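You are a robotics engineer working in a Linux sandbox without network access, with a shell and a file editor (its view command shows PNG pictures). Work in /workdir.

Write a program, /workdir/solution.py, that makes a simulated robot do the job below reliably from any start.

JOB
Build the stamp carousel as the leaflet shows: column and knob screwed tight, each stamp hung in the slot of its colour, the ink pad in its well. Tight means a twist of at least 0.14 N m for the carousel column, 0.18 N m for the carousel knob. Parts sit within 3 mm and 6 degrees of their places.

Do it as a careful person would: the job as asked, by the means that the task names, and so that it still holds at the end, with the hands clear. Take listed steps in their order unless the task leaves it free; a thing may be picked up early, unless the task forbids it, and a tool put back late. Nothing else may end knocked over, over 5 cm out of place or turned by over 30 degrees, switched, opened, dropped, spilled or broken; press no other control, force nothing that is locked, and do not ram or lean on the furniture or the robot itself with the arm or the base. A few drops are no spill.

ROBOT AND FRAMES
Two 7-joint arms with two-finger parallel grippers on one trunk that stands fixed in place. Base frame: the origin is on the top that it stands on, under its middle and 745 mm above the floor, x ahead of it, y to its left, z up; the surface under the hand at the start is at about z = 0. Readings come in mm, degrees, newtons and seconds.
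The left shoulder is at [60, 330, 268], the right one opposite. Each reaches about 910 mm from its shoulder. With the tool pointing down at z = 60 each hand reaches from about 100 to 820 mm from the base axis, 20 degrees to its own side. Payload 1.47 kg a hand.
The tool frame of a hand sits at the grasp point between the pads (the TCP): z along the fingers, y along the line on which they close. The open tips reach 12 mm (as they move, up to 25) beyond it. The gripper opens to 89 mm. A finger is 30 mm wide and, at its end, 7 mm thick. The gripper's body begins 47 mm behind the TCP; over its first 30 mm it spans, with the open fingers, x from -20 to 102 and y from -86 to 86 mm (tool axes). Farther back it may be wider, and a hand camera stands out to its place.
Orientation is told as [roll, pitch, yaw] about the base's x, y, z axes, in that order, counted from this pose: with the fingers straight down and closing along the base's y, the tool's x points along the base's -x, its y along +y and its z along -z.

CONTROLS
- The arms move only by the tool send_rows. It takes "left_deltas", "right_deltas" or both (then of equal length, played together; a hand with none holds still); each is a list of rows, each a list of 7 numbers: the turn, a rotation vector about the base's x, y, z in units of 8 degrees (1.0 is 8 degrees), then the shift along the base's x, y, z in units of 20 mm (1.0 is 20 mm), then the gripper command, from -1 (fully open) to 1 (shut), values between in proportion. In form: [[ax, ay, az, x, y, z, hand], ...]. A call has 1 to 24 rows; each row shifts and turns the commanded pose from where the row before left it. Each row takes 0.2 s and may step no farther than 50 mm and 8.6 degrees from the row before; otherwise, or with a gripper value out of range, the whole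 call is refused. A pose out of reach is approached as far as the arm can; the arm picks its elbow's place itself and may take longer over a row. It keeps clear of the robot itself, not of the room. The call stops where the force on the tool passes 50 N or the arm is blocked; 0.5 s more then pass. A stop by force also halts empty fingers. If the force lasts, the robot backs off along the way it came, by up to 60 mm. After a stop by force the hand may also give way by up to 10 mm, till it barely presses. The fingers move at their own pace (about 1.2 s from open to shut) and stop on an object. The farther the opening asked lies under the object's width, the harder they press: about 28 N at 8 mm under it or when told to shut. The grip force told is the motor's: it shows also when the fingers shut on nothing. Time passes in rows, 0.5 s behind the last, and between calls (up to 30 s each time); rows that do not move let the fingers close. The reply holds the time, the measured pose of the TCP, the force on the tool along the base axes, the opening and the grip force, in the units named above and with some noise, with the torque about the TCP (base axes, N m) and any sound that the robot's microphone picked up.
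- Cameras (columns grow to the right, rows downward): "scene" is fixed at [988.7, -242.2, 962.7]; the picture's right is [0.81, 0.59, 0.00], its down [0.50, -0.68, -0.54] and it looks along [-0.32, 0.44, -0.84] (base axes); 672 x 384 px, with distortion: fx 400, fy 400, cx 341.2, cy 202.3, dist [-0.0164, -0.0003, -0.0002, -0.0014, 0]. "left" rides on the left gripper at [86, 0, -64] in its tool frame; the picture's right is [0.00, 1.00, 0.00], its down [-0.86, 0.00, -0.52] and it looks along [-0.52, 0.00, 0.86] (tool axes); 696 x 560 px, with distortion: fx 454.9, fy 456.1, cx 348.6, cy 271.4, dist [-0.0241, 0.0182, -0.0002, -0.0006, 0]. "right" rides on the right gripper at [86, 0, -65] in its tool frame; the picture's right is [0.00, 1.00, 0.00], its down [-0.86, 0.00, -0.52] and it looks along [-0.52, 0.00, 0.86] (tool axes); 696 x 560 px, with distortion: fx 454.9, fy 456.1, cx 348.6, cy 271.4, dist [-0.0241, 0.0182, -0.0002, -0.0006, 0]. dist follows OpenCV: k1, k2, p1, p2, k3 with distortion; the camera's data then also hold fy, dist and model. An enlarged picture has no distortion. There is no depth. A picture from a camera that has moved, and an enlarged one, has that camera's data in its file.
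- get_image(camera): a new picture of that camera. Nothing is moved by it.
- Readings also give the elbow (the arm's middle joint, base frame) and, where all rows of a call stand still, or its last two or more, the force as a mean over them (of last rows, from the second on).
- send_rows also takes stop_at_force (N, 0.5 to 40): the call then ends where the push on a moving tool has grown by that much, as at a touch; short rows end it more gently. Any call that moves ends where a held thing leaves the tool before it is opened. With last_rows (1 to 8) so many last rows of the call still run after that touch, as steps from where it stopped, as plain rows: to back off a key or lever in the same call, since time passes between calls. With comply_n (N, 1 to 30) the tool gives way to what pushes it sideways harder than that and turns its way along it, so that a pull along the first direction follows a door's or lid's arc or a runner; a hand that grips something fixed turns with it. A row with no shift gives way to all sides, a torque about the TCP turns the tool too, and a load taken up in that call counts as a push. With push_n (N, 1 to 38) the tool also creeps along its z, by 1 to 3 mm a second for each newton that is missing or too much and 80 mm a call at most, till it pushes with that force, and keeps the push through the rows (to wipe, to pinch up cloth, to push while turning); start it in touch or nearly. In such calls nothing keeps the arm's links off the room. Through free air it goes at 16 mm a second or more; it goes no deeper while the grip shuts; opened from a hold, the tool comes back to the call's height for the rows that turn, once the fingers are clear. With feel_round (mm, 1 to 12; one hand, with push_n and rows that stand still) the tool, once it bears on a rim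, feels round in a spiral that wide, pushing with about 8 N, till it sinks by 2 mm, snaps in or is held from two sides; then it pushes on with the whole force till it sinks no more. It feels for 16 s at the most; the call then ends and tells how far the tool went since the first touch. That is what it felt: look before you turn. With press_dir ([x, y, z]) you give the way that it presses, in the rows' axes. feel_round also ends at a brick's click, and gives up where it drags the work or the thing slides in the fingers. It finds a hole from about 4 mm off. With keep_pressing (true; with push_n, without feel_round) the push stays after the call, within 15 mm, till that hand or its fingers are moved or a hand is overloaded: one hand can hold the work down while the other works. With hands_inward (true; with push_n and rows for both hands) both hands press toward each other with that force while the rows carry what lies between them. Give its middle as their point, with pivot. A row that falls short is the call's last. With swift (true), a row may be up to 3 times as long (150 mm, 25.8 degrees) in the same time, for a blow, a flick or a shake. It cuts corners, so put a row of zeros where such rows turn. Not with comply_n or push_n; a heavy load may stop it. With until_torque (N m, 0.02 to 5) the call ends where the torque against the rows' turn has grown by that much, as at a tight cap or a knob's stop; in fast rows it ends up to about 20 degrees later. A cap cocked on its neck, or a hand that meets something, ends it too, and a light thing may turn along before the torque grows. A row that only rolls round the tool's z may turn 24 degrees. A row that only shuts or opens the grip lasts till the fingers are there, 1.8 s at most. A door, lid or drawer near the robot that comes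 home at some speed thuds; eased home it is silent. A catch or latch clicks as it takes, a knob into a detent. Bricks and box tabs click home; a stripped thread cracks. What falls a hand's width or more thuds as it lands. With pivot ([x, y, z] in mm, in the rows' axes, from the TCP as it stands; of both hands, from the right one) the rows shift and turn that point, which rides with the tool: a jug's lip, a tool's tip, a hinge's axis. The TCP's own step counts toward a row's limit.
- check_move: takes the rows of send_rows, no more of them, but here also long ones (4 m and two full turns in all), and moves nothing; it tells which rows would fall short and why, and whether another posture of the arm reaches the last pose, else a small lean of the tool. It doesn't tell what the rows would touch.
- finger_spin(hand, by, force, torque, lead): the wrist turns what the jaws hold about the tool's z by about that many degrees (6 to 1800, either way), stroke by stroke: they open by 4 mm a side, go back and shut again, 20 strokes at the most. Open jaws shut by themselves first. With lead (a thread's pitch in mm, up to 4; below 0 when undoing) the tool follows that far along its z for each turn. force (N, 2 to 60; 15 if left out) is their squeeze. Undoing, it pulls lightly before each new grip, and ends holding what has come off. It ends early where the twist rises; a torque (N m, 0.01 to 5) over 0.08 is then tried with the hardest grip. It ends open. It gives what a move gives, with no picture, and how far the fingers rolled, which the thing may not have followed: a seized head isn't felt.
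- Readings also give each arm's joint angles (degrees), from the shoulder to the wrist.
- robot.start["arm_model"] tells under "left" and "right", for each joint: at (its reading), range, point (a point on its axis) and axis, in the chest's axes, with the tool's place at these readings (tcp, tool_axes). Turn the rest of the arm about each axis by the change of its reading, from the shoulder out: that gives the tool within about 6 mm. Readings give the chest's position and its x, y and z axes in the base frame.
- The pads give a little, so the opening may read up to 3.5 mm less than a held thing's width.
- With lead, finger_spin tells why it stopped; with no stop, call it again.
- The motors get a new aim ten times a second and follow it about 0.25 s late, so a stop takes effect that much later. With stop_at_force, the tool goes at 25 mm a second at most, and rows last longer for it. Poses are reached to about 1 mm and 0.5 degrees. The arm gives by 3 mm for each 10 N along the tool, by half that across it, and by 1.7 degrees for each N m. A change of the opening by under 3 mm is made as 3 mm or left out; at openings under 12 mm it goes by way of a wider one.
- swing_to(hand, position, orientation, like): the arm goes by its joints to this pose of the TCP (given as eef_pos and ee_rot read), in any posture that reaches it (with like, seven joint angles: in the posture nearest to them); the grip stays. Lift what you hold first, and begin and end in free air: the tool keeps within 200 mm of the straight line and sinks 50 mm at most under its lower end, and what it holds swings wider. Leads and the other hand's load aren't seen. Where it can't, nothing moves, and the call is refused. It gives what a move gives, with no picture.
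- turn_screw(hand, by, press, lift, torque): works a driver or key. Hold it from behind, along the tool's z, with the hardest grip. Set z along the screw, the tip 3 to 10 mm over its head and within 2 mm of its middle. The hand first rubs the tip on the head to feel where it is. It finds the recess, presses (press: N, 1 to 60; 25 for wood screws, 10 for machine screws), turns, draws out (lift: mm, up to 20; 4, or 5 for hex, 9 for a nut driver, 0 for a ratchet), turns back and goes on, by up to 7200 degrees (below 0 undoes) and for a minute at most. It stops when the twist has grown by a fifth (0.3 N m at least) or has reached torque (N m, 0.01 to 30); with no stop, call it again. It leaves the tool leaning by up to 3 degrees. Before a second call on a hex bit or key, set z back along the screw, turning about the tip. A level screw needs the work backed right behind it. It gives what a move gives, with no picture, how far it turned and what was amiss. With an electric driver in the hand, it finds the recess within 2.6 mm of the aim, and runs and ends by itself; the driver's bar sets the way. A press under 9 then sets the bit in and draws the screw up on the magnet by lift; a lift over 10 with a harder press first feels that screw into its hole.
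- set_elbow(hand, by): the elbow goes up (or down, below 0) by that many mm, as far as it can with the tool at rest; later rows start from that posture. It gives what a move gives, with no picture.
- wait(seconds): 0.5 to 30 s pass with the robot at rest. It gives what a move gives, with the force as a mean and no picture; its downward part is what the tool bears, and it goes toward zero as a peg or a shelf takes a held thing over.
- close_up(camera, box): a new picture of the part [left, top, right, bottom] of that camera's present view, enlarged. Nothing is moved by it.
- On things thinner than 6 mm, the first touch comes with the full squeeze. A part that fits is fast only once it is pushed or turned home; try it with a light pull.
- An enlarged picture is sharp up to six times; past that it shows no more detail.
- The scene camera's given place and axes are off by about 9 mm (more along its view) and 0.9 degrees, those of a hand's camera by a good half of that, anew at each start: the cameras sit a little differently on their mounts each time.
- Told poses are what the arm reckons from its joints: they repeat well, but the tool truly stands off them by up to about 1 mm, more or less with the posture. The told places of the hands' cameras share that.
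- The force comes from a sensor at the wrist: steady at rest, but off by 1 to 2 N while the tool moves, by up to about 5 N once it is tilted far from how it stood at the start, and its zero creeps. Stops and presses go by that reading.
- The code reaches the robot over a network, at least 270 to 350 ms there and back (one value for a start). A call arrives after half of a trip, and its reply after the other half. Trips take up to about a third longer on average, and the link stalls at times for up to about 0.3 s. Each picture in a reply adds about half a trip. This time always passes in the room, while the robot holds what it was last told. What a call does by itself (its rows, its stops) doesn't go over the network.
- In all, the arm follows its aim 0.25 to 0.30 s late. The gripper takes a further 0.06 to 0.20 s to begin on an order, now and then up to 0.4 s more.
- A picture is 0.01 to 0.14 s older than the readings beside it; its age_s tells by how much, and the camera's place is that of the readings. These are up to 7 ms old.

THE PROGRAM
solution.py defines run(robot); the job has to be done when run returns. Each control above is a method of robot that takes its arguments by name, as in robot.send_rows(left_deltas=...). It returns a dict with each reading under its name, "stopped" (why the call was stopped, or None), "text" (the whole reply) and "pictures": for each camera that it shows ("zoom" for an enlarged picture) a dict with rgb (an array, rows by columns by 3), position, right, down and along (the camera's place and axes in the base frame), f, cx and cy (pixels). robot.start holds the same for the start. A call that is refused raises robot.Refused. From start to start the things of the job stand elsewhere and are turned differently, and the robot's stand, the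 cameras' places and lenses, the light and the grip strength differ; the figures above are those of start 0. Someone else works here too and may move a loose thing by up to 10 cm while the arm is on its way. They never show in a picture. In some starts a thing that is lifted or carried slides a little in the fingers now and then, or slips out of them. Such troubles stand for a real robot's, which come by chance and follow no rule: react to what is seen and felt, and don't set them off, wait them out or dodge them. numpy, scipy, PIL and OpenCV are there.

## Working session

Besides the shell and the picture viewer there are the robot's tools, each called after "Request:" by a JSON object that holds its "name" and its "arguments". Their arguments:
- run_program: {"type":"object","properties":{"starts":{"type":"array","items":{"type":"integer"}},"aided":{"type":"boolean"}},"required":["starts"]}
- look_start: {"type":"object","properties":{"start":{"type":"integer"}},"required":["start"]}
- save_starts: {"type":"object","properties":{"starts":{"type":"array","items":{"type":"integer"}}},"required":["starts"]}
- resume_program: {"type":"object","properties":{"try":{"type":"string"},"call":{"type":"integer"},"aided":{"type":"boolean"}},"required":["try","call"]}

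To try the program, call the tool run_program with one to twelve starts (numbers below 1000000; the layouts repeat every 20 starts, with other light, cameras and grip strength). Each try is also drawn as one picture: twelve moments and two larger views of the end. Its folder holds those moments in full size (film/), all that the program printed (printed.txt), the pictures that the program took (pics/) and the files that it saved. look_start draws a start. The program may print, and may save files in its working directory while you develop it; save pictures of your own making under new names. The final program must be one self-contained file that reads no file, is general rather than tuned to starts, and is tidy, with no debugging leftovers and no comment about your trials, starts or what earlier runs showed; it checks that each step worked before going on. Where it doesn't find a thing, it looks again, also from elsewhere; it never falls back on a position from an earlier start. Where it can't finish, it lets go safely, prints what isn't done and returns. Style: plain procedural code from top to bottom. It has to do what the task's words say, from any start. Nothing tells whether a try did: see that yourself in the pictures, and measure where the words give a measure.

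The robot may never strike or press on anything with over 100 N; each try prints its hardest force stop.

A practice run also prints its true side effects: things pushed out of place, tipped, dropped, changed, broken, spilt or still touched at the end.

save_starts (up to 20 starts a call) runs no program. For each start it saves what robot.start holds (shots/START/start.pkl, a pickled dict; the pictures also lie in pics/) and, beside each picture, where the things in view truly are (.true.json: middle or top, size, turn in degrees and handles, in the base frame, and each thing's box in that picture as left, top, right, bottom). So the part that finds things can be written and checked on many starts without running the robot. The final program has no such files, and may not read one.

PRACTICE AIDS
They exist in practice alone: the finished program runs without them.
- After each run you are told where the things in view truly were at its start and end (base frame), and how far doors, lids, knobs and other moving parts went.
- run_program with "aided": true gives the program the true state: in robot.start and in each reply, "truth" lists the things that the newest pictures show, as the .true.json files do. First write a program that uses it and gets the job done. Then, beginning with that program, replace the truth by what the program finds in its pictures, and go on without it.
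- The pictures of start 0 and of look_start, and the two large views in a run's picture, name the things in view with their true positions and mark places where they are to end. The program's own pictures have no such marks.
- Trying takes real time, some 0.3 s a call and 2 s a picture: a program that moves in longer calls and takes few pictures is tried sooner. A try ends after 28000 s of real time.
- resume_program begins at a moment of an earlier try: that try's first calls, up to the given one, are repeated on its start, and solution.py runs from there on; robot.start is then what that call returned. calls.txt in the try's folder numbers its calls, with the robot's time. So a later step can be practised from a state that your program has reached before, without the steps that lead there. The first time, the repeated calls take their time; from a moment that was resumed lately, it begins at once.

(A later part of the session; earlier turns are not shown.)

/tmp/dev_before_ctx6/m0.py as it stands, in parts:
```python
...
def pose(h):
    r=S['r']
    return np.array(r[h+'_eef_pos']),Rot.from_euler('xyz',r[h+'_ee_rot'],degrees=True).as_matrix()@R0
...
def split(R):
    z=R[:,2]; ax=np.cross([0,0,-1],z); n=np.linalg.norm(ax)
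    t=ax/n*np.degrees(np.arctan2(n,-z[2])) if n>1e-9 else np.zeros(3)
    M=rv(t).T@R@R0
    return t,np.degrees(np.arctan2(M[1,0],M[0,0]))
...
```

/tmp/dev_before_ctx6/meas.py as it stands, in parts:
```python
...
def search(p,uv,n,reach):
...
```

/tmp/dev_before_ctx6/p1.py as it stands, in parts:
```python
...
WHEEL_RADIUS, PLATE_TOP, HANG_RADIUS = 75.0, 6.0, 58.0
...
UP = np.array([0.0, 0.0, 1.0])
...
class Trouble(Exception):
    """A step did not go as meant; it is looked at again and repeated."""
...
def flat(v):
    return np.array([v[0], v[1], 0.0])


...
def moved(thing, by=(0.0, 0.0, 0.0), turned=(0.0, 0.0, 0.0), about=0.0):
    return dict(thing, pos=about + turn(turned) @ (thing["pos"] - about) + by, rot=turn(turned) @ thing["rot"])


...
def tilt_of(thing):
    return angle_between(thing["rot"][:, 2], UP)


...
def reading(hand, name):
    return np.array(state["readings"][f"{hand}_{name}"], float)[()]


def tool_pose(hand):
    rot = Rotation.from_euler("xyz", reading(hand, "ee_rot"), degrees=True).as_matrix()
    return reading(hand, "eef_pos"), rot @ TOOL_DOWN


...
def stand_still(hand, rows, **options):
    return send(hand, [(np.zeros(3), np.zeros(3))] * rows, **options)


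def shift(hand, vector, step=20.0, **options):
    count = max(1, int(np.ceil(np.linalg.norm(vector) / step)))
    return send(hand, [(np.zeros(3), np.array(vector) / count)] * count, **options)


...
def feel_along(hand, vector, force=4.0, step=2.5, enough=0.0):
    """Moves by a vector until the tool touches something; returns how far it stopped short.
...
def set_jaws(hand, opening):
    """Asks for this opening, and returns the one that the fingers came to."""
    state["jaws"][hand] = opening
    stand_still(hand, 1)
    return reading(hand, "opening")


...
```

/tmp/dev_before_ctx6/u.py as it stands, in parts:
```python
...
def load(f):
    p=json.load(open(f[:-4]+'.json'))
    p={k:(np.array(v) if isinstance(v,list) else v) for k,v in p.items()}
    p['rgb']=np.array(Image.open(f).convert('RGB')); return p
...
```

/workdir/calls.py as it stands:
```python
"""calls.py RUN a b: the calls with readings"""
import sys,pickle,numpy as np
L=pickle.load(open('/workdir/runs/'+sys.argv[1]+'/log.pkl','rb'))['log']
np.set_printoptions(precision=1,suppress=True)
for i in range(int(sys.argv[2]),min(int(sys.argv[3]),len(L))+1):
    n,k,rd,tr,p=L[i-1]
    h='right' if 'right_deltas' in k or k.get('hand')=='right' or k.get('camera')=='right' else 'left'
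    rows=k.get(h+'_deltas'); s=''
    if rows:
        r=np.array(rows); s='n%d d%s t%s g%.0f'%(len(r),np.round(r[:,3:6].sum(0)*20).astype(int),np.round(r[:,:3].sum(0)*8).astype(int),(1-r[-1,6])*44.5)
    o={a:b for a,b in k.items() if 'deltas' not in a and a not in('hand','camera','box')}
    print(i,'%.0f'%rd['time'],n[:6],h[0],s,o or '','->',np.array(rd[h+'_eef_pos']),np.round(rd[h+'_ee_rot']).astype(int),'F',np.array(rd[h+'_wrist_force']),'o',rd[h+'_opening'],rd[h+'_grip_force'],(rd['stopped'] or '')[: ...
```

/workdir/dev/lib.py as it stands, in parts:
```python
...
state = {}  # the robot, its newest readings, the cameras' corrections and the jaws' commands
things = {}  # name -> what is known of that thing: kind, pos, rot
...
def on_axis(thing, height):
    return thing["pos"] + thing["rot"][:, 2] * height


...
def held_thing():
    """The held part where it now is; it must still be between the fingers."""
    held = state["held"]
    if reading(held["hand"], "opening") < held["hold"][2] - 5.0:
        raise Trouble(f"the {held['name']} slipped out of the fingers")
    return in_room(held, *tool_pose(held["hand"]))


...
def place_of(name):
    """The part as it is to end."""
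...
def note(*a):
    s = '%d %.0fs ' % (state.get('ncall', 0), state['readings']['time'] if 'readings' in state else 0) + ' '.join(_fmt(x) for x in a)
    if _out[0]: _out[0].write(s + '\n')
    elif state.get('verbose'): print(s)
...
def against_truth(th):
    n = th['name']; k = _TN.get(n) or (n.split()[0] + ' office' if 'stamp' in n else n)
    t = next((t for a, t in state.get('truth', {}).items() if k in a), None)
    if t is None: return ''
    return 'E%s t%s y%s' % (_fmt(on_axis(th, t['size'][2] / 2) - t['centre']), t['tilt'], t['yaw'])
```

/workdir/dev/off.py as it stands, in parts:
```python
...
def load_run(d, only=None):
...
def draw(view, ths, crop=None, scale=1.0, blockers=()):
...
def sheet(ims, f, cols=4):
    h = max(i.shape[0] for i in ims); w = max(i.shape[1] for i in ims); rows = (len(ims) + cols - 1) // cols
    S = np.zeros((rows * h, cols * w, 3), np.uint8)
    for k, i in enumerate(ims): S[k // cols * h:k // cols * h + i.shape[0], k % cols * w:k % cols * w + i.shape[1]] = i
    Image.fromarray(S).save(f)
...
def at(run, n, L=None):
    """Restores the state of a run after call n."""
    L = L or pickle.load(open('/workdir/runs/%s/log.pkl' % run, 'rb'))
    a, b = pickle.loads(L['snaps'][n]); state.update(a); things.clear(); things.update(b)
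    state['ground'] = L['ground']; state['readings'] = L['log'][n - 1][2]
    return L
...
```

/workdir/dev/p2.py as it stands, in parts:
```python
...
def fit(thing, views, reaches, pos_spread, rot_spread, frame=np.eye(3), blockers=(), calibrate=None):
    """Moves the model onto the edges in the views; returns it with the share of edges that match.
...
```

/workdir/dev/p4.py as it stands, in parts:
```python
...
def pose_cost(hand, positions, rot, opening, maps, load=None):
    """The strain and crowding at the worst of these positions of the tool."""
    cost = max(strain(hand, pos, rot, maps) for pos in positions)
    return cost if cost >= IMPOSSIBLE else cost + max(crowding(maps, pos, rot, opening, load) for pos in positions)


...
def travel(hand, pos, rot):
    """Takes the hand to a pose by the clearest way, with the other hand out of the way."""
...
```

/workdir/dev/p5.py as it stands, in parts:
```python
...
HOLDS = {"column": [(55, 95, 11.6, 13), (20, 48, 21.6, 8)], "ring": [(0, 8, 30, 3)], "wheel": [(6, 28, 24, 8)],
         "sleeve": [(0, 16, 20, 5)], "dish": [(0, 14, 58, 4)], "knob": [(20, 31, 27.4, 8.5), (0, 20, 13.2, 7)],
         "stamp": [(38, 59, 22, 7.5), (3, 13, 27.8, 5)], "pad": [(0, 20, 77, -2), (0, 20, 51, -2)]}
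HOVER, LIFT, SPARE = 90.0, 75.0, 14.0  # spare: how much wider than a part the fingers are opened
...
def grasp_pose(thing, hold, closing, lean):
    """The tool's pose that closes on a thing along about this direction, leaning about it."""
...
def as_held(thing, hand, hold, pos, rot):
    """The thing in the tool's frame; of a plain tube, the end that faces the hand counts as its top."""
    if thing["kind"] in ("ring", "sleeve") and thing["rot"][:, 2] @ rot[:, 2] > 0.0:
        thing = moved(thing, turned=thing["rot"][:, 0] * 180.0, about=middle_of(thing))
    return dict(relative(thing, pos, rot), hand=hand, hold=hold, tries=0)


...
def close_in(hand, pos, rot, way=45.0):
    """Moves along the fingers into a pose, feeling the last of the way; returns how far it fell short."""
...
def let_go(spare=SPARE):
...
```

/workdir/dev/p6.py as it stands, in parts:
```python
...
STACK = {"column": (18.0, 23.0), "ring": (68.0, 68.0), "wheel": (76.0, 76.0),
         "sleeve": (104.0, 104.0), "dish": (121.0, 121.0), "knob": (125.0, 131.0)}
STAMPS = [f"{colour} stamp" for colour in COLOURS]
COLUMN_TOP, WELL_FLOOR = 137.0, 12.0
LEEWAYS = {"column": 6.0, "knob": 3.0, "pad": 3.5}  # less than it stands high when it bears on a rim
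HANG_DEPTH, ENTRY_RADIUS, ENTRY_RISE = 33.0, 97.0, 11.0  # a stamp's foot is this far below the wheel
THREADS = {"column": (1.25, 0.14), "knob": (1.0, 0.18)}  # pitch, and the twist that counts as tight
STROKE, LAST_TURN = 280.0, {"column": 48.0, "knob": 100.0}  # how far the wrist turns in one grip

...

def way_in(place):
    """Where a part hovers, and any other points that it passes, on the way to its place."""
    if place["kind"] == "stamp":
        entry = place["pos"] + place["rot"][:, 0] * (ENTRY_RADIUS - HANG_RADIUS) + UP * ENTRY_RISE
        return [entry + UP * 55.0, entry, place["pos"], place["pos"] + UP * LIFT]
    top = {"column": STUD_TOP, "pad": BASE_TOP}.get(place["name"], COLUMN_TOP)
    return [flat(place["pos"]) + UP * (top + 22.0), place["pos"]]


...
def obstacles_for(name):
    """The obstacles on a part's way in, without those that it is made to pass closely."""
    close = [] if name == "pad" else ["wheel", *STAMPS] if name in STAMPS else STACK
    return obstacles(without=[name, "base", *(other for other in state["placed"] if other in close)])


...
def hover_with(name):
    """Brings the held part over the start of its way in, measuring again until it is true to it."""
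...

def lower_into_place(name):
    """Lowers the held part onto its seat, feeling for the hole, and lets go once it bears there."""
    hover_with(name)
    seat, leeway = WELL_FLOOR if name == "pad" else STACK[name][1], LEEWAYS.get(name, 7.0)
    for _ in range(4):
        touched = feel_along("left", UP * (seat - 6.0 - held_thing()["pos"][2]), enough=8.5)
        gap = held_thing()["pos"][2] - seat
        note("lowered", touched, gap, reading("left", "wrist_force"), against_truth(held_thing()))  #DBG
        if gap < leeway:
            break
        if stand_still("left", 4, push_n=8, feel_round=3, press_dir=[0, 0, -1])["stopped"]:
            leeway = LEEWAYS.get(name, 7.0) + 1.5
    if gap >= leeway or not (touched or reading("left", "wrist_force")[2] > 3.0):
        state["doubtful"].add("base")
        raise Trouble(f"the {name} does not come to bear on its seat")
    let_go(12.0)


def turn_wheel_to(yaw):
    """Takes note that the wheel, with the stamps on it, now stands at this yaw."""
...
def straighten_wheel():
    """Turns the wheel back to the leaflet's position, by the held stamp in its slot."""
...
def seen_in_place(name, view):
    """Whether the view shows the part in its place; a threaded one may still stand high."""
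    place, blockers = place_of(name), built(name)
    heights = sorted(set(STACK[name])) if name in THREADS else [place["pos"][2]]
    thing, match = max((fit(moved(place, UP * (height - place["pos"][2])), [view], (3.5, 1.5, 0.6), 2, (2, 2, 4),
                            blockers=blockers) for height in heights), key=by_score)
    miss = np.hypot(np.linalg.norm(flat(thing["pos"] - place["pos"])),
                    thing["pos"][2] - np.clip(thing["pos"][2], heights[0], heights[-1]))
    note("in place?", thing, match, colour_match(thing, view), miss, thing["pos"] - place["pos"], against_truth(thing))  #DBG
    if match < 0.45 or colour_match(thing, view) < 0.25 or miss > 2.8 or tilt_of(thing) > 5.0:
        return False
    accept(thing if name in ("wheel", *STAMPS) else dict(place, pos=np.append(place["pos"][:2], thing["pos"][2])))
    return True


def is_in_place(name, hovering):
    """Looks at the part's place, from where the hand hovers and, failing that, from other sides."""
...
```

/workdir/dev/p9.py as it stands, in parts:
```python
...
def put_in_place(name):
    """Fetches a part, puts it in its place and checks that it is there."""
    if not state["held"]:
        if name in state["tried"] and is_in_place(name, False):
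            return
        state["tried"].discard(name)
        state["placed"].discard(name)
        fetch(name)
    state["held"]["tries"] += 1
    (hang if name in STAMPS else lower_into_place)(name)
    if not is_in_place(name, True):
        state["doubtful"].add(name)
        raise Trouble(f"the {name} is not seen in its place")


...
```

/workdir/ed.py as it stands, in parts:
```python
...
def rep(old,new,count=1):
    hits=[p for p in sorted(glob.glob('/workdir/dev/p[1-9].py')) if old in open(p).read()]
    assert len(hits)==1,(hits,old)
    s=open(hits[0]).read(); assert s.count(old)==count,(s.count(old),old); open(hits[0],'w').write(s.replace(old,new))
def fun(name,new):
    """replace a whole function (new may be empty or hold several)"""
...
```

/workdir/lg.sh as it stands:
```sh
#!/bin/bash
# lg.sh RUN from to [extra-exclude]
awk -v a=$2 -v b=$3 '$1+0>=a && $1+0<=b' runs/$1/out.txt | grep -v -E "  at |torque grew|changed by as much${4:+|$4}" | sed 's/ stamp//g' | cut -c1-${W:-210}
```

```bash
cd /workdir && W=160 ./lg.sh 033_start409 424 450 "found|slots|plan" | head -16; python3 calls.py 033_start409 428 430 | cut -c1-170; echo; W=160 ./lg.sh 033_start410 462 497 "found|slots|doubt" | head -12;  python3 calls.py 033_start410 467 469 | cut -c1-170; echo; W=160 ./lg.sh 033_start403 52 80 "found|plan" | head -14; echo; W=160 ./lg.sh 033_start407 160 182 "doubt" | head -10
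```

```text
425 937s held <blue [-36.9 -0.7 65.7] t139.6>1 y49.4> 0.77 was <blue [-10.7 0.0 64.9] t167.9>-1 y41.0> 
425 937s wheel <wheel [552.5 213.6 76.0] t0.2>-45 y76.6> 1.00 
427 942s held <blue [-36.4 -0.2 65.4] t139.3>1 y49.3> 0.73 was <blue [-36.9 -0.7 65.7] t139.6>1 y49.4> 
427 942s wheel <wheel [552.4 213.5 76.0] t0.1>-101 y76.6> 1.00 
430 949s TROUBLE something is in the blue's way
436 964s held <blue [-37.5 -0.1 66.7] t139.2>0 y48.8> 0.76 was <blue [-36.4 -0.2 65.4] t139.3>1 y49.3> 
436 964s wheel <wheel [552.9 213.7 76.0] t0.1>-77 y76.2> 1.00 
439 972s TROUBLE something is in the blue's way
443 979s rest <blue [484.0 -48.0 0.0] t0.0>-100 y-140.9> 5.46 [80.00 [-40.2 7.3 0.0]]
446 987s held <blue [-37.4 -0.8 65.6] t139.4>1 y49.2> 0.76 was <blue [-37.5 -0.1 66.7] t139.2>0 y48.8> 
448 994s touch 21.50 <blue [485.0 -47.5 -4.1] t0.2>19 y-141.0> [0.1 0.2 0.0]
428 944 send_r l n1 d[-1  0 -1] t[0 0 0] g0  -> [456.4 155.  182.3] [   1   41 -148] F [-1.4 -0.7 -0.1] o 21.7 22.6 
429 948 send_r l n12 d[  0   1 -55] t[0 0 0] g0 {'stop_at_force': 5.0} -> [456.2 155.  137.1] [   1   41 -148] F [-1.9 -1.1  0.3] o 21.7 22.9 stopped in row 12 (left hand
430 949 send_r l n2 d[  0   0 -10] t[0 0 0] g0 {'stop_at_force': 5.0} -> [455.9 154.6 136.7] [   1   41 -148] F [-2.1 -1.1  1. ] o 21.7 23.1 stopped in row 2 (left hand):

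462 996s in place? <yellow [578.2 252.4 43.8] t0.2>7 y179.5> 1.00 0.55 1.82 [1.6 0.1 0.9] 
462 996s plan green relay left [3 13 27.80 5] -25 7.38 [387.7 486.0 30.0] [-173.68 [-2.8 24.8 0.0]]
465 1000s seen <green [376.2 484.3 15.0] t94.0>-174 y39.9> 0.67 was <green [376.7 484.8 15.0] t94.0>-174 y40.4> 
469 1009s missed 5.91 False 41.70
471 1012s TROUBLE the fingers did not get hold of the green
475 1020s plan green relay left [3 13 27.80 5] -25 10.38 [387.2 485.6 30.0] [-173.54 [-2.8 24.8 0.0]]
478 1025s seen <green [376.1 484.2 15.0] t94.0>-174 y73.9> 0.64 was <green [376.2 484.3 15.0] t94.0>-174 y39.9> 
482 1035s missed 9.82 False 41.70
484 1038s TROUBLE the fingers did not get hold of the green
488 1046s plan green relay left [3 13 27.80 5] 0 16.43 [380.1 484.6 31.3] [-173.52 [0.0 -0.0 0.0]]
491 1053s seen <green [375.5 484.2 15.0] t94.0>-174 y73.8> 0.83 was <green [376.1 484.2 15.0] t94.0>-174 y73.9> 
496 1063s gripped green 6.90 27.70 24.40
467 1006 send_r l n12 d[-19  -2 -41] t[0 0 0] g42 {'stop_at_force': 5.0} -> [390.3 485.6  36. ] [   0  -25 -174] F [-1.4 -0.7  1.2] o 41.7 0.2 stopped in row 12 (left han
468 1008 send_r l n2 d[-2  0 -5] t[0 0 0] g42 {'stop_at_force': 5.0} -> [390.6 485.5  36. ] [   0  -25 -174] F [-0.8 -0.6  0.7] o 41.7 0.0 stopped in row 2 (left hand): t
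469 1009 send_r l n1 d[1 0 2] t[0 0 0] g42  -> [391.3 485.5  38.4] [   0  -25 -174] F [-0.4 -0.2 -0.3] o 41.7 0.1 

52 171s    >> send_rows the left tool went since the first touch: [1.6, -0.9, -1.7]
54 173s lowered 12.14 6.14 [-0.6 0.2 -2.0] 
55 191s    >> send_rows the left tool went since the first touch: [-1.4, -2.0, -1.4]
57 194s lowered 10.94 4.95 [-0.1 0.1 -2.1] 
61 198s in place? <column [591.3 314.3 23.0] t0.4>46 y-80.4> 0.08 0.70 0.84 [0.5 -0.7 5.0] 
63 200s in place? <column [590.5 312.3 18.2] t1.2>78 y-80.4> 0.11 0.66 2.68 [-0.4 -2.7 0.2] 
65 204s in place? <column [590.0 314.3 18.2] t1.2>-109 y-80.4> 0.04 0.75 1.02 [-0.8 -0.6 0.2] 
68 212s in place? <column [590.9 316.2 18.4] t0.6>64 y-80.4> 0.04 0.75 1.26 [0.1 1.3 0.4] 
68 212s TROUBLE the column is not seen in its place
72 219s in place? <column [591.1 313.8 22.8] t0.7>19 y-80.4> 0.11 0.65 1.20 [0.3 -1.2 4.8] 
74 223s in place? <column [589.7 313.6 18.3] t0.1>49 y-80.4> 0.04 0.75 1.77 [-1.1 -1.4 0.3] 
77 230s in place? <column [591.2 316.0 18.3] t0.9>44 y-80.4> 0.04 0.75 1.07 [0.4 1.0 0.3] 
79 237s doubt <column [588.7 310.1 27.9] t0.7>-118 y43.5> [<column [585.7 305.1 17.3] t0.0>-30 y43.4> 0.14] 
79 237s   way 11.54 37

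163 387s in place? <wheel [566.1 286.6 75.8] t0.2>169 y-130.9> 0.88 0.82 0.38 [0.0 0.3 -0.2] 
163 387s found <wheel [566.1 286.6 75.8] t0.2>169 y-130.9> 1.00 
163 387s plan sleeve direct left [0 16 20 5] 20 4.48 [704.1 -6.6 29.8] [135.00 [-14.1 -14.1 0.0]]
166 392s seen <sleeve [709.7 -12.4 0.0] t0.0>4 y0.3> 0.94 was <sleeve [709.0 -11.4 0.0] t0.0>-164 y0.2> 
166 392s found <sleeve [709.7 -12.4 0.0] t0.0>4 y0.3> 1.00 
170 401s missed 6.82 False 32.70
172 404s TROUBLE the fingers did not get hold of the sleeve
174 408s plan sleeve direct left [0 16 20 5] 20 4.53 [702.8 -12.4 29.8] [-180.00 [-0.0 -20.0 0.0]]
177 412s seen <sleeve [709.3 -12.6 0.0] t0.0>101 y0.4> 0.95 was <sleeve [709.7 -12.4 0.0] t0.0>4 y0.3> 
177 412s found <sleeve [709.3 -12.6 0.0] t0.0>101 y0.4> 1.00 
```

```bash
cd /workdir && W=175 ./lg.sh 033_start403 34 60 | head -20;  W=150 ./lg.sh 033_start403 80 112 "doubt|not found" | head -14; cd dev; cat > t46.py <<'E'
from off import *
L,V,T=load_run('/workdir/runs/033_start403', only=list(range(40,70))); ims=[]
print([(v['n'],v['zoom']) for v in V if v['n']>=40])
for v in V:
    if 42<=v['n']<=63:
        at('033_start403',v['n']+1,L); p=place_of('column')
        ths=[held_thing()] if state['held'] else [p]
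        ims.append(draw(v,ths+[things['base']],crop=(on_axis(p,45),90,390)))
sheet(ims[:8],'/workdir/v/a.png',4)
E
python3 t46.py
```

```text
37 112s seen <column [420.9 8.9 8.0] t0.0>-80 y-0.0> 0.80 was <column [419.6 7.7 8.0] t0.0>-55 y0.1> 
37 112s found <column [420.9 8.9 8.0] t0.0>-80 y-0.0> 1.00 
40 119s gripped column 0.00 12.00 25.80
44 127s held <column [-0.3 -0.4 87.2] t179.6>-134 y-44.5> 0.88 was <column [-0.4 0.1 87.5] t179.8>63 y-44.6> 
45 127s base <base [598.3 270.6 0.0] t0.0>-130 y-80.4> 0.89 [-0.9 -0.1 0.0]
45 127s found <base [598.3 270.6 0.0] t0.0>-130 y-80.4> 1.00 
48 133s lowered 15.44 9.44 [-0.5 0.6 -2.3] 
49 151s    >> send_rows the left tool went since the first touch: [-3.5, -1.2, -1.4]
51 153s lowered 13.83 7.84 [-0.4 0.5 -1.9] 
52 171s    >> send_rows the left tool went since the first touch: [1.6, -0.9, -1.7]
54 173s lowered 12.14 6.14 [-0.6 0.2 -2.0] 
55 191s    >> send_rows the left tool went since the first touch: [-1.4, -2.0, -1.4]
57 194s lowered 10.94 4.95 [-0.1 0.1 -2.1] 
83 257s seen <column [574.2 310.1 28.0] t90.0>-152 y-61.9> 0.67 was <column [563.0 299.3 10.8] t90.0>-153 y117.3> 
83 257s found <column [574.2 310.1 28.0] t90.0>-152 y-61.9> 1.00 
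86 269s gripped column 0.00 12.00 25.90
88 272s rest <column [518.0 -34.0 0.0] t0.0>40 y48.3> 9.29 [-140.00 [35.4 -42.0 0.0]]
91 282s held <column [-56.6 0.2 63.8] t124.4>-0 y-14.6> 0.60 was <column [-55.4 0.8 64.3] t125.1>-0 y-14.2> 
93 288s touch 28.30 <column [517.8 -34.2 2.3] t0.1>13 y48.6> [1.3 0.3 0.2]
96 292s plan column direct left [55 95 11.60 13] 0 0.01 [518.0 -34.2 89.3] [165.00 [-0.0 0.1 0.0]]
99 298s seen <column [517.7 -33.3 8.0] t0.0>43 y54.2> 0.85 was <column [517.8 -34.2 2.3] t0.1>13 y48.6> 
99 298s found <column [517.7 -33.3 8.0] t0.0>43 y54.2> 1.00 
102 305s gripped column 0.00 12.00 25.60
105 309s    >> set_elbow left hand out of reach, approached as far as the arm can: row 1
107 314s held <column [-0.8 -0.4 87.4] t179.2>25 y-69.3> 0.64 was <column [-0.5 0.0 88.2] t179.9>45 y-69.3> 
108 314s base <base [598.5 270.4 0.0] t0.0>-113 y-80.5> 0.97 [0.1 -0.2 0.0]
108 314s found <base [598.5 270.4 0.0] t0.0>-113 y-80.5> 1.00 
[(44, False), (45, False), (61, True), (63, True), (65, True), (68, True)]
```

View /workdir/v/a.png

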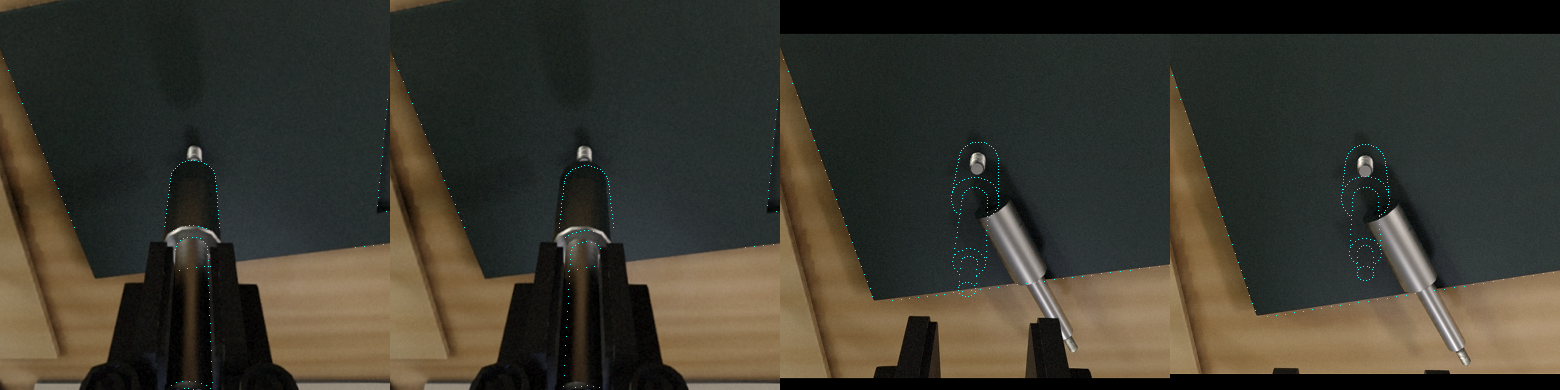

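```bash
cd /workdir && cat > dev/t47.py <<'E'
import glob,re,collections,sys
first=collections.defaultdict(list)
for d in sorted(glob.glob('/workdir/runs/0*_start*')):
    no=int(d.split('/')[-1][:3])
    if no<int(sys.argv[1]): continue
    try: lines=open(d+'/out.txt').read().split('\n')
    except: continue
    name=None; seq=[]
    def flush():
        if len(seq)>1: print(d.split('/')[-1].replace('_start','/'),name,' '.join(seq))
        elif seq: first[name].append(float(seq[0]))
        seq.clear()
    for l in lines:
        m=re.search(r' held <(\w+)',l)
        if m: flush(); name=m.group(1)
        m=re.search(r' lowered (\S+) (\S+)',l)
        if m: seq.append('%.1f'%float(m.group(2)))
        m=re.search(r'first touch: (\[.*?\])',l)
        if m: seq.append(m.group(1).replace(' ',''))
    flush()
import numpy as np
for k,v in first.items(): print(k,len(v),np.percentile(v,[0,10,50,90,100]).round(1))
E
python3 dev/t47.py 21 | cut -c1-150
```

```text
021/0 column 6.8 [-4.5,0.3,-9.5] -2.8
021/0 ring 53.0 [-0.5,0.4,-46.1] 0.8
021/0 wheel 46.1 [-1.2,-1.3,-44.9] 1.2
021/0 dish 2.6 [-1.7,0.8,0.1] 2.7 [-1.3,0.5,-0.1] 2.5
021/10 sleeve 16.3 [-1.5,0.5,-15.6] 0.7
021/7 ring 52.0 [-1.3,0.5,-51.4] 0.1
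021/9 column 9.4 [-0.8,0.1,0.0] 0.5
021/9 ring 53.9 [0.4,2.8,-53.0] 0.9
022/12 column 3.2 [-0.3,0.0,-0.2] 3.0 [0.3,0.0,-1.4] 1.6
022/12 dish 17.8 [-1.5,0.1,-16.0] 1.7
022/16 dish 17.8 [-1.2,0.3,-15.4] 2.1
022/16 knob 5.4 [-2.8,3.6,-5.1] 0.2
022/19 ring 52.8 [-0.3,0.3,-47.3] 0.4
022/2 ring 52.1 [-0.9,0.3,-51.4] -0.0
022/2 wheel 45.5 [-0.9,0.5,-44.2] 0.9
022/3 column 19.8 [-2.9,-0.2,-2.1] 17.8 [-2.3,-0.4,-1.9] 15.6 [-1.8,-2.4,-1.7] 13.8 [-1.9,-1.9,-1.6]
022/3 column 9.1 [0.2,2.4,-9.0] 0.2
022/3 sleeve 16.8 [-1.1,0.4,-15.8] 1.1
022/5 column 3.0 [0.2,0.1,-0.1] 2.9 [-0.6,0.0,-0.1] 2.8 [-0.8,0.1,-0.1] 2.7 [-0.4,0.0,-0.2]
022/5 column 15.6 [-1.4,-0.2,-10.0] 5.4 [-1.0,0.6,-0.2] 5.1 [-0.4,-0.1,-0.1] 5.0 [-0.4,0.0,-0.1]
022/5 ring 53.2 [-0.9,-0.4,-0.7] 0.7
022/5 wheel 44.1 [-0.4,-0.5,-44.0] 0.3
022/8 knob 4.7 [-2.2,-0.1,-5.4] -0.6
023/10 wheel 44.3 [-1.2,-0.3,-0.1] 1.0
023/11 wheel 43.1 [-1.5,0.3,-0.3] 0.1
023/13 sleeve 16.6 [-0.7,0.3,-15.6] 0.7
023/17 knob 4.3 [-0.6,0.0,-0.1] -0.6
023/18 dish 16.4 [0.9,0.7,0.0] 1.4
025/1 ring 52.4 [-1.7,0.1,-0.7] -0.0
025/2 wheel 45.6 [-1.9,0.7,-45.0] 0.6
025/2 sleeve 17.0 [-1.1,0.6,-15.7] 1.1
025/8 ring 52.3 [0.1,-0.1,-48.1] 0.1
025/8 sleeve 16.4 [0.6,-1.2,-2.7] -1.9
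026/119 knob 4.4 [-1.1,1.3,-1.1] -0.6
026/119 pad 6.6 [-1.1,0.7,-5.1] 1.3
031/102 wheel 44.0 [-0.8,-0.2,-43.9] 0.9
031/113 wheel 45.0 [-1.2,0.3,-44.4] 0.6
031/117 dish 17.3 [-2.4,1.0,-16.0] 1.0
031/117 knob 4.9 [-1.2,0.2,-5.4] -0.3
031/214 dish 17.0 [-1.5,-0.3,-15.5] 1.6
032/113 ring 52.9 [-1.5,0.5,-52.1] 0.7
032/113 wheel 43.9 [-1.2,0.4,-43.8] 0.7
032/251 dish 16.9 [-0.4,-0.4,-15.5] 1.5
032/251 pad 6.3 [0.1,-0.6,-1.4] 0.1
032/301 ring 53.3 [-2.4,-0.2,-52.8] 0.5
032/304 ring 52.3 [-1.2,-0.1,-48.2] -0.1
032/305 ring 53.3 [-1.2,0.3,-52.5] 0.6
032/305 sleeve 7.7 [-1.1,-0.1,-6.7] 0.9
032/308 dish 17.3 [1.2,1.3,-0.5] 0.7
032/310 wheel 43.4 [-1.3,0.3,-0.1] 0.0
032/310 sleeve 16.3 [-0.5,-0.2,-6.8] 9.3 [-1.2,0.5,-9.1] 0.2
032/310 knob 3.8 [-0.7,0.1,-0.2] -1.1
032/315 sleeve 17.1 [-1.4,0.3,-15.8] 1.4
033/402 wheel 44.5 [-1.1,-0.4,-0.1] 1.4
033/402 sleeve 17.1 [-1.1,0.2,-16.0] 1.1
033/403 column 9.4 [-3.5,-1.2,-1.4] 7.8 [1.6,-0.9,-1.7] 6.1 [-1.4,-2.0,-1.4] 5.0
033/403 ring 51.8 [2.1,0.0,-3.5] -1.8
033/403 sleeve 17.2 [1.5,0.4,-1.8] -0.4
033/413 wheel 44.7 [-2.2,-0.4,-0.3] 0.8
033/413 sleeve 17.1 [-1.7,0.4,-3.3] 0.7
033/416 ring 53.0 [-0.5,0.3,-52.5] 0.2
033/419 ring 53.0 [-0.9,0.2,-52.6] 0.1
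033/419 pad 6.6 [-1.0,0.2,-5.1] 1.1
sleeve 50 [0.3 0.8 1.2 1.6 6.1]
knob 50 [-4.8 -0.7  0.   0.7  1.1]
pad 52 [0.4 1.1 1.6 2.1 3.3]
column 59 [-0.5 -0.1  0.5  1.3  3.8]
ring 48 [0.2 0.8 1.1 1.7 2.1]
wheel 49 [0.2 0.7 1.1 1.5 1.9]
dish 53 [0.7 1.1 1.5 1.9 2.1]
```

```bash
cd /workdir && grep -h -B0 "first touch" runs/03*/out.txt runs/02[1-6]*/out.txt | sed -E 's/^[0-9]+ [0-9]+s +>> send_rows //; s/\[[-0-9., ]+\]//; s/row [0-9]+//; s/; the commanded.*one//' | sort | uniq -c | sort -rn | cut -c1-260; cat > dev/t48.py <<'E'
import pickle,glob
for d in ['033_start403','022_start5','022_start12','021_start0','033_start413','032_start310']:
    L=pickle.load(open('/workdir/runs/'+d+'/log.pkl','rb'))['log']
    print(d,[(i+1,round(rd['time']-L[i-1][2]['time']),(rd['stopped'] or '')[-60:]) for i,(n,k,rd,tr,p) in enumerate(L) if 'feel_round' in k][:5])
E
python3 dev/t48.py
```

```text
     76 --
     69 the left tool went since the first touch:  | stopped in  (left hand): it sank and bears again, or is held from two sides
      8 the left tool went since the first touch: 
033_start403 [(49, 17, ''), (52, 17, ''), (55, 17, ''), (179, 21, 'd from two sides; the commanded pose is now the measured one'), (216, 18, '')]
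022_start5 [(47, 7, 'd from two sides; the commanded pose is now the measured one'), (50, 6, 'd from two sides; the commanded pose is now the measured one'), (53, 6, 'd from two sides; the commanded pose is now the measured one'), (56, 9, 'd from two sides; the commanded pose is now the measured one'), (77, 9, 'd from two sides; the commanded pose is now the measured one')]
022_start12 [(47, 9, 'd from two sides; the commanded pose is now the measured one'), (50, 15, 'd from two sides; the commanded pose is now the measured one'), (179, 4, 'd from two sides; the commanded pose is now the measured one')]
021_start0 [(48, 6, 'd from two sides; the commanded pose is now the measured one'), (134, 7, 'd from two sides; the commanded pose is now the measured one'), (154, 7, 'd from two sides; the commanded pose is now the measured one'), (202, 6, 'd from two sides; the commanded pose is now the measured one'), (205, 7, 'd from two sides; the commanded pose is now the measured one')]
033_start413 [(143, 17, 'd from two sides; the commanded pose is now the measured one'), (162, 12, 'd from two sides; the commanded pose is now the measured one')]
032_start310 [(133, 9, 'd from two sides; the commanded pose is now the measured one'), (152, 3, 'd from two sides; the commanded pose is now the measured one'), (155, 5, 'd from two sides; the commanded pose is now the measured one'), (207, 6, 'd from two sides; the commanded pose is now the measured one')]
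```

```bash
cd /workdir && ls start0/pics shots/0/pics 2>/dev/null | head -20; python3 - <<'E'
import json,glob
f=glob.glob('/workdir/shots/0/pics/*scene*.true.json')[0]
j=json.load(open(f)); j=j if isinstance(j,list) else j.get('things',j)
print({k for t in j for k in t}); print([t['name'] for t in j]); print(json.dumps(next(t for t in j if 'base' in t['name']))[:600])
E
```

```text
shots/0/pics:
000_left.json
000_left.png
000_left.true.json
000_right.json
000_right.png
000_right.true.json
000_scene.json
000_scene.png
000_scene.true.json

start0/pics:
000_left.json
000_left.png
000_right.json
000_right.png
000_scene.json
000_scene.png
{'box', 'centre', 'tilt', 'foot_top_z', 'yaw', 'name', 'size'}
['stamp carousel base', 'bearing ring', 'red office stamp', 'orange office stamp', 'yellow office stamp', 'green office stamp', 'teal office stamp', 'blue office stamp', 'purple office stamp', 'pink office stamp', 'slotted wheel', 'spacer sleeve', 'clip dish', 'blue ink pad tin', 'carousel column', 'carousel knob']
{"name": "stamp carousel base", "centre": [540.0, 200.0, 16.0], "size": [260.0, 170.0, 32.0], "yaw": 14.0, "tilt": 0, "foot_top_z": [0.0, 32.0], "box": [248, 161, 357, 240]}
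```

View /workdir/start0/pics/000_scene.png

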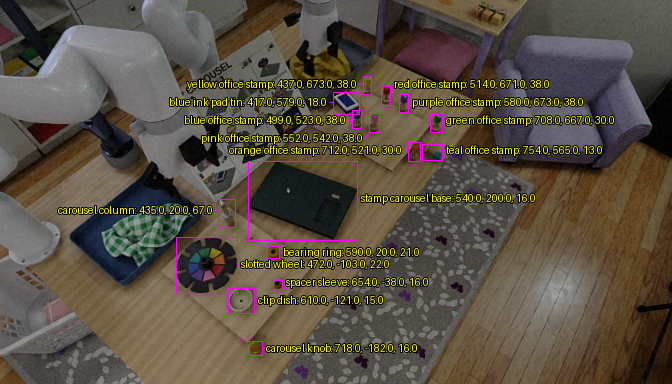

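```bash
cd /workdir && cat > dev/t49.py <<'E'
import pickle,glob,numpy as np,re
rows=[]
for d in sorted(glob.glob('/workdir/runs/03[12]_start*')):
    L=pickle.load(open(d+'/log.pkl','rb'))['log']; T={}; TT=[]
    for n,k,rd,tr,p in L:
        T=dict(T); T.update({t['name']:t for t in tr or []}); TT.append(T)
    for l in open(d+'/out.txt'):
        m=re.match(r'(\d+) \S+ slid (\S+) <(\w+) stamp',l)
        if m:
            n=int(m.group(1)); i=n-1
            while abs(np.array(L[i][1]['left_deltas'])[:,5].sum())<0.2: i-=1
            t=TT[n-1][m.group(3)+' office stamp']; e=TT[min(n+8,len(TT)-1)][m.group(3)+' office stamp']; w=TT[n-1]['slotted wheel']
            o=(np.array(t['centre'])-w['centre'])[:2]; r=np.hypot(*o); o/=r
            f=(np.array(L[n-1][2]['left_wrist_force'])-L[i][2]['left_wrist_force'])[:2]
            rows.append((r,f@o,np.cross(o,f),t['tilt']))
R=np.array(rows); print(len(R))
for a,b in ((0,56),(56,56.7),(56.7,57.5),(57.5,58.5),(58.5,99)):
    s=R[(R[:,0]>=a)&(R[:,0]<b)]; print(a,b,len(s),'radial',np.percentile(s[:,1],[0,25,50,75,90,100]).round(1),'side',np.abs(s[:,2]).max().round(1),'tilt',s[:,3].max())
E
python3 dev/t49.py 2>&1 | grep -v -i deprec
```

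```text
  rows.append((r,f@o,np.cross(o,f),t['tilt']))
151
0 56 6 radial [-0.1 -0.1  0.3  1.2  2.   2.6] side 0.3 tilt 3.0
56 56.7 20 radial [-0.2  0.   0.2  0.5  0.7  2.1] side 0.8 tilt 1.0
56.7 57.5 50 radial [-0.3 -0.   0.   0.2  0.4  0.7] side 0.4 tilt 1.0
57.5 58.5 51 radial [-0.4 -0.1  0.1  0.2  0.3  0.4] side 0.6 tilt 2.0
58.5 99 24 radial [-0.3 -0.   0.1  0.2  0.3  0.5] side 0.5 tilt 1.0
```

```bash
cd /workdir && cp -r dev/p1.py dev/p2.py dev/p3.py dev/p4.py dev/p5.py dev/p6.py dev/p9.py $(mkdir -p bak033 && echo bak033) && python3 - <<'E'
from ed import *
fun('lower_into_place','''def lower_into_place(name):
    """Lowers the held part onto its seat, feeling for the hole, and lets go once it bears there."""
    hover_with(name)
    seat, gap, in_hole = WELL_FLOOR if name == "pad" else STACK[name][1], np.inf, False
    for _ in range(4):
        touched = feel_along("left", UP * (seat - 6.0 - held_thing()["pos"][2]), enough=8.5)
        last_gap, gap = gap, held_thing()["pos"][2] - seat
        note("lowered", touched, gap, reading("left", "wrist_force"), against_truth(held_thing()))  #DBG
        if not in_hole and gap > last_gap - 2.5:  # it has only crept in the fingers
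            break
        if gap < LEEWAYS.get(name, 7.0) + 1.5 * in_hole:
            if touched or reading("left", "wrist_force")[2] > 3.0:
                return let_go(12.0)
            break
        in_hole = bool(stand_still("left", 4, push_n=8, feel_round=3, press_dir=[0, 0, -1])["stopped"])
    if name == "wheel" or not touched:
        state["doubtful"].add("base")
    raise Trouble(f"the {name} does not come to bear on its seat")
''')
fun('hang','''def slide_home(name):
    """Slides the held stamp along its slot until its neck is felt at the end, and a little way back."""
    place, free = place_of(name), reading("left", "wrist_force")
    outward = place["rot"][:, 0]
    short = feel_along("left", flat(place["pos"] - held_thing()["pos"]), force=5.0, step=3.0, enough=3.0)
    if short > 3.0:
        raise Trouble(f"the {name} does not go into its slot")
    for _ in range(4):
        note("slid", short, (held_thing()["pos"] - place["pos"]) @ outward, (reading("left", "wrist_force") - free) @ outward, against_truth(held_thing()))  #DBG
        if (reading("left", "wrist_force") - free) @ outward > 1.0:
            break
        shift("left", -outward * 1.4)
    shift("left", outward * 2.2)


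def lower_stamp(name):
    """Lowers the held stamp in its slot until it hangs by its head, and lets go."""
    straighten_wheel()
    touched = feel_along("left", UP * (place_of(name)["pos"][2] - 1.0 - held_thing()["pos"][2]), force=3.0, enough=4.0)
    note("hung", touched, held_thing(), place_of(name), reading("left", "wrist_force"))  #DBG
    let_go(SLOT_SPARE)


def hang(name):
    """Takes the held stamp down beside the wheel, and hangs it in its slot."""
    place = hover_with(name)
    if feel_along("left", way_in(place)[1] - held_thing()["pos"], force=5.0, step=5.0) > 2.0:
        raise Trouble(f"something is in the {name}'s way")
    slide_home(name)
    lower_stamp(name)


def rehang(name):
    """Feels for a stamp that may ride on its slot's lips, and hangs it anew; tells whether it was there."""
    stamp, hold, maps = on_lips(place_of(name)), HOLDS["stamp"][0], obstacles_for(name)
    pos, rot = min((grasp_pose(dict(stamp, rot=place_of(name)["rot"]), hold, sign * stamp["rot"][:, 1], 0.0)
                    for sign in (1, -1)), key=lambda pose: pose_cost("left", pose[:1], pose[1], 30.0, maps))
    pos = pos + flat(on_axis(stamp, 48.0) - stamp["pos"])
    state["jaws"]["left"] = hold[2] + SLOT_SPARE
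    travel("left", pos + UP * HOVER, rot)
    if close_in("left", pos, rot) > 3.0 or abs(set_jaws("left", 0.0) - hold[2]) > 4.0:
        set_jaws("left", hold[2] + SLOT_SPARE)
        shift("left", UP * HOVER)
        return False
    state["held"] = as_held(moved(place_of(name), flat(pos - place_of(name)["pos"])), "left", hold, *tool_pose("left"))
    things.pop(name, None)
    shift("left", UP * 5.0, 2.5)
    slide_home(name)
    lower_stamp(name)
    return True
''')
rep('''HANG_DEPTH, ENTRY_RADIUS, ENTRY_RISE = 33.0, 97.0, 11.0  # a stamp's foot is this far below the wheel
''','''HANG_DEPTH, ENTRY_RADIUS, ENTRY_RISE = 33.0, 97.0, 11.0  # a stamp's foot is this far below the wheel
SLOT_SPARE = 7.0  # between hanging stamps the fingers open only this much wider than a head
''')
rep('''def way_in(place):''','''def on_lips(place):
    """A stamp as it hangs askew when its head has stopped short, on the lips of its slot."""
    return moved(place, place["rot"][:, 0] * 3.0, place["rot"][:, 1] * -7.0, about=on_axis(place, HANG_DEPTH + PLATE_TOP))


def way_in(place):''')
rep('''    thing, match = max((fit(moved(place, UP * (height - place["pos"][2])), [view], (3.5, 1.5, 0.6), 2, (2, 2, 4),
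                            blockers=blockers) for height in heights), key=by_score)
''','''    starts = [moved(place, UP * (height - place["pos"][2])) for height in heights] + [on_lips(place)] * (name in STAMPS)
    thing, match = max((fit(start, [view], (3.5, 1.5, 0.6), 2, (2, 2, 4), blockers=blockers) for start in starts),
                       key=by_score)
''')
rep('''        if name in state["tried"] and is_in_place(name, False):
            return
''','''        if name in state["tried"] and (
                is_in_place(name, False) or name in STAMPS and rehang(name) and is_in_place(name, True)):
            return
''')
E
./build.sh; cat > dev/t50.py <<'E'
from off import *
import re,glob
for d in sys.argv[1:]:
    run=d.split('/')[-1]
    Q=[(int(m.group(1)),m.group(2)+' stamp',float(m.group(3))) for m in (re.match(r'(\d+) \S+ in place\? <(\w+) stamp .*?> (\d\.\d\d) ',l) for l in open(d+'/out.txt')) if m]
    L,V,T=load_run(d,only=[q[0] for q in Q]); V={v['n']:v for v in V}; out=[]
    for n,name,was in Q:
        at(run,n,L); got=[]; lib.note=lambda *a: got.append(a) if a[0]=='in place?' else None
        ok=seen_in_place(name,V[n]); a=got[0]
        if not ok: out.append('%d %s m%.2f(was %.2f) miss%.1f t%.1f'%(n,name[:3],a[2],was,a[4],tilt_of(a[1])))
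    print(run,len(Q),' | '.join(out),flush=True)
E
cd dev; python3 t50.py /workdir/runs/033_* > /tmp/a.txt 2>&1 & cd /workdir/dev; python3 t50.py /workdir/runs/03[12]_* > /tmp/b.txt 2>&1; wait; cat /tmp/a.txt /tmp/b.txt | cut -c1-330
```

```text
033_start400 24 363 red m0.91(was 0.71) miss5.3 t6.0 | 474 red m0.91(was 0.64) miss8.1 t6.7 | 510 red m0.94(was 0.62) miss7.7 t6.7
033_start402 26 382 ora m0.89(was 0.89) miss2.8 t0.4 | 384 ora m0.95(was 0.95) miss3.2 t0.2 | 521 pur m0.95(was 0.91) miss6.6 t7.9
033_start403 24 
033_start406 24 469 red m0.93(was 0.86) miss6.9 t7.8
033_start407 24 577 ora m1.00(was 0.97) miss6.2 t8.5
033_start409 24 528 tea m1.00(was 0.95) miss6.3 t8.4
033_start410 24 594 pur m0.66(was 0.55) miss3.7 t2.2 | 594 yel m1.00(was 0.97) miss6.5 t8.2 | 636 pur m0.68(was 0.57) miss3.7 t2.3 | 636 yel m0.98(was 0.95) miss6.7 t8.1
033_start413 23 561 tea m0.88(was 0.84) miss6.8 t7.8 | 688 pur m0.63(was 0.51) miss7.6 t7.3 | 688 tea m0.87(was 0.87) miss0.6 t0.4
033_start416 27 528 pin m0.87(was 0.87) miss3.4 t0.3 | 530 pin m0.98(was 0.98) miss2.9 t0.7 | 532 pin m0.78(was 0.78) miss3.0 t0.3
033_start419 24 429 ora m1.00(was 0.97) miss6.6 t8.1
031_start102 16 571 pur m0.87(was 0.86) miss6.9 t7.5
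031_start103 16 517 pur m0.66(was 0.46) miss6.9 t7.7
031_start107 16 409 red m1.00(was 0.99) miss6.4 t6.0
031_start113 0 
031_start117 16 453 red m0.84(was 0.55) miss8.1 t5.6 | 523 red m0.83(was 0.60) miss8.2 t6.5
031_start214 16 481 pur m0.97(was 0.93) miss6.5 t8.0
031_start220 18 456 gre m0.98(was 0.98) miss3.1 t0.6 | 458 gre m1.00(was 1.00) miss4.0 t0.6
031_start232 16 410 blu m1.00(was 0.97) miss4.9 t4.5
031_start236 16 451 ora m1.00(was 0.99) miss4.2 t3.3
031_start251 20 412 pin m0.90(was 0.90) miss2.8 t0.2 | 414 pin m0.93(was 0.93) miss3.3 t0.6 | 416 pin m0.59(was 0.59) miss3.0 t1.7 | 419 pin m1.00(was 1.00) miss3.7 t0.3
032_start113 16 340 yel m0.98(was 0.93) miss4.7 t5.4
032_start220 17 468 yel m0.83(was 0.83) miss2.8 t0.1
032_start251 16 
032_start301 17 516 tea m0.75(was 0.75) miss2.9 t0.4
032_start304 16 
032_start305 16 523 red m0.89(was 0.88) miss7.1 t7.5
032_start308 14 
032_start310 16 592 yel m1.00(was 0.95) miss6.7 t8.1
032_start315 17 427 red m1.00(was 1.00) miss3.2 t0.1
032_start318 16 
```

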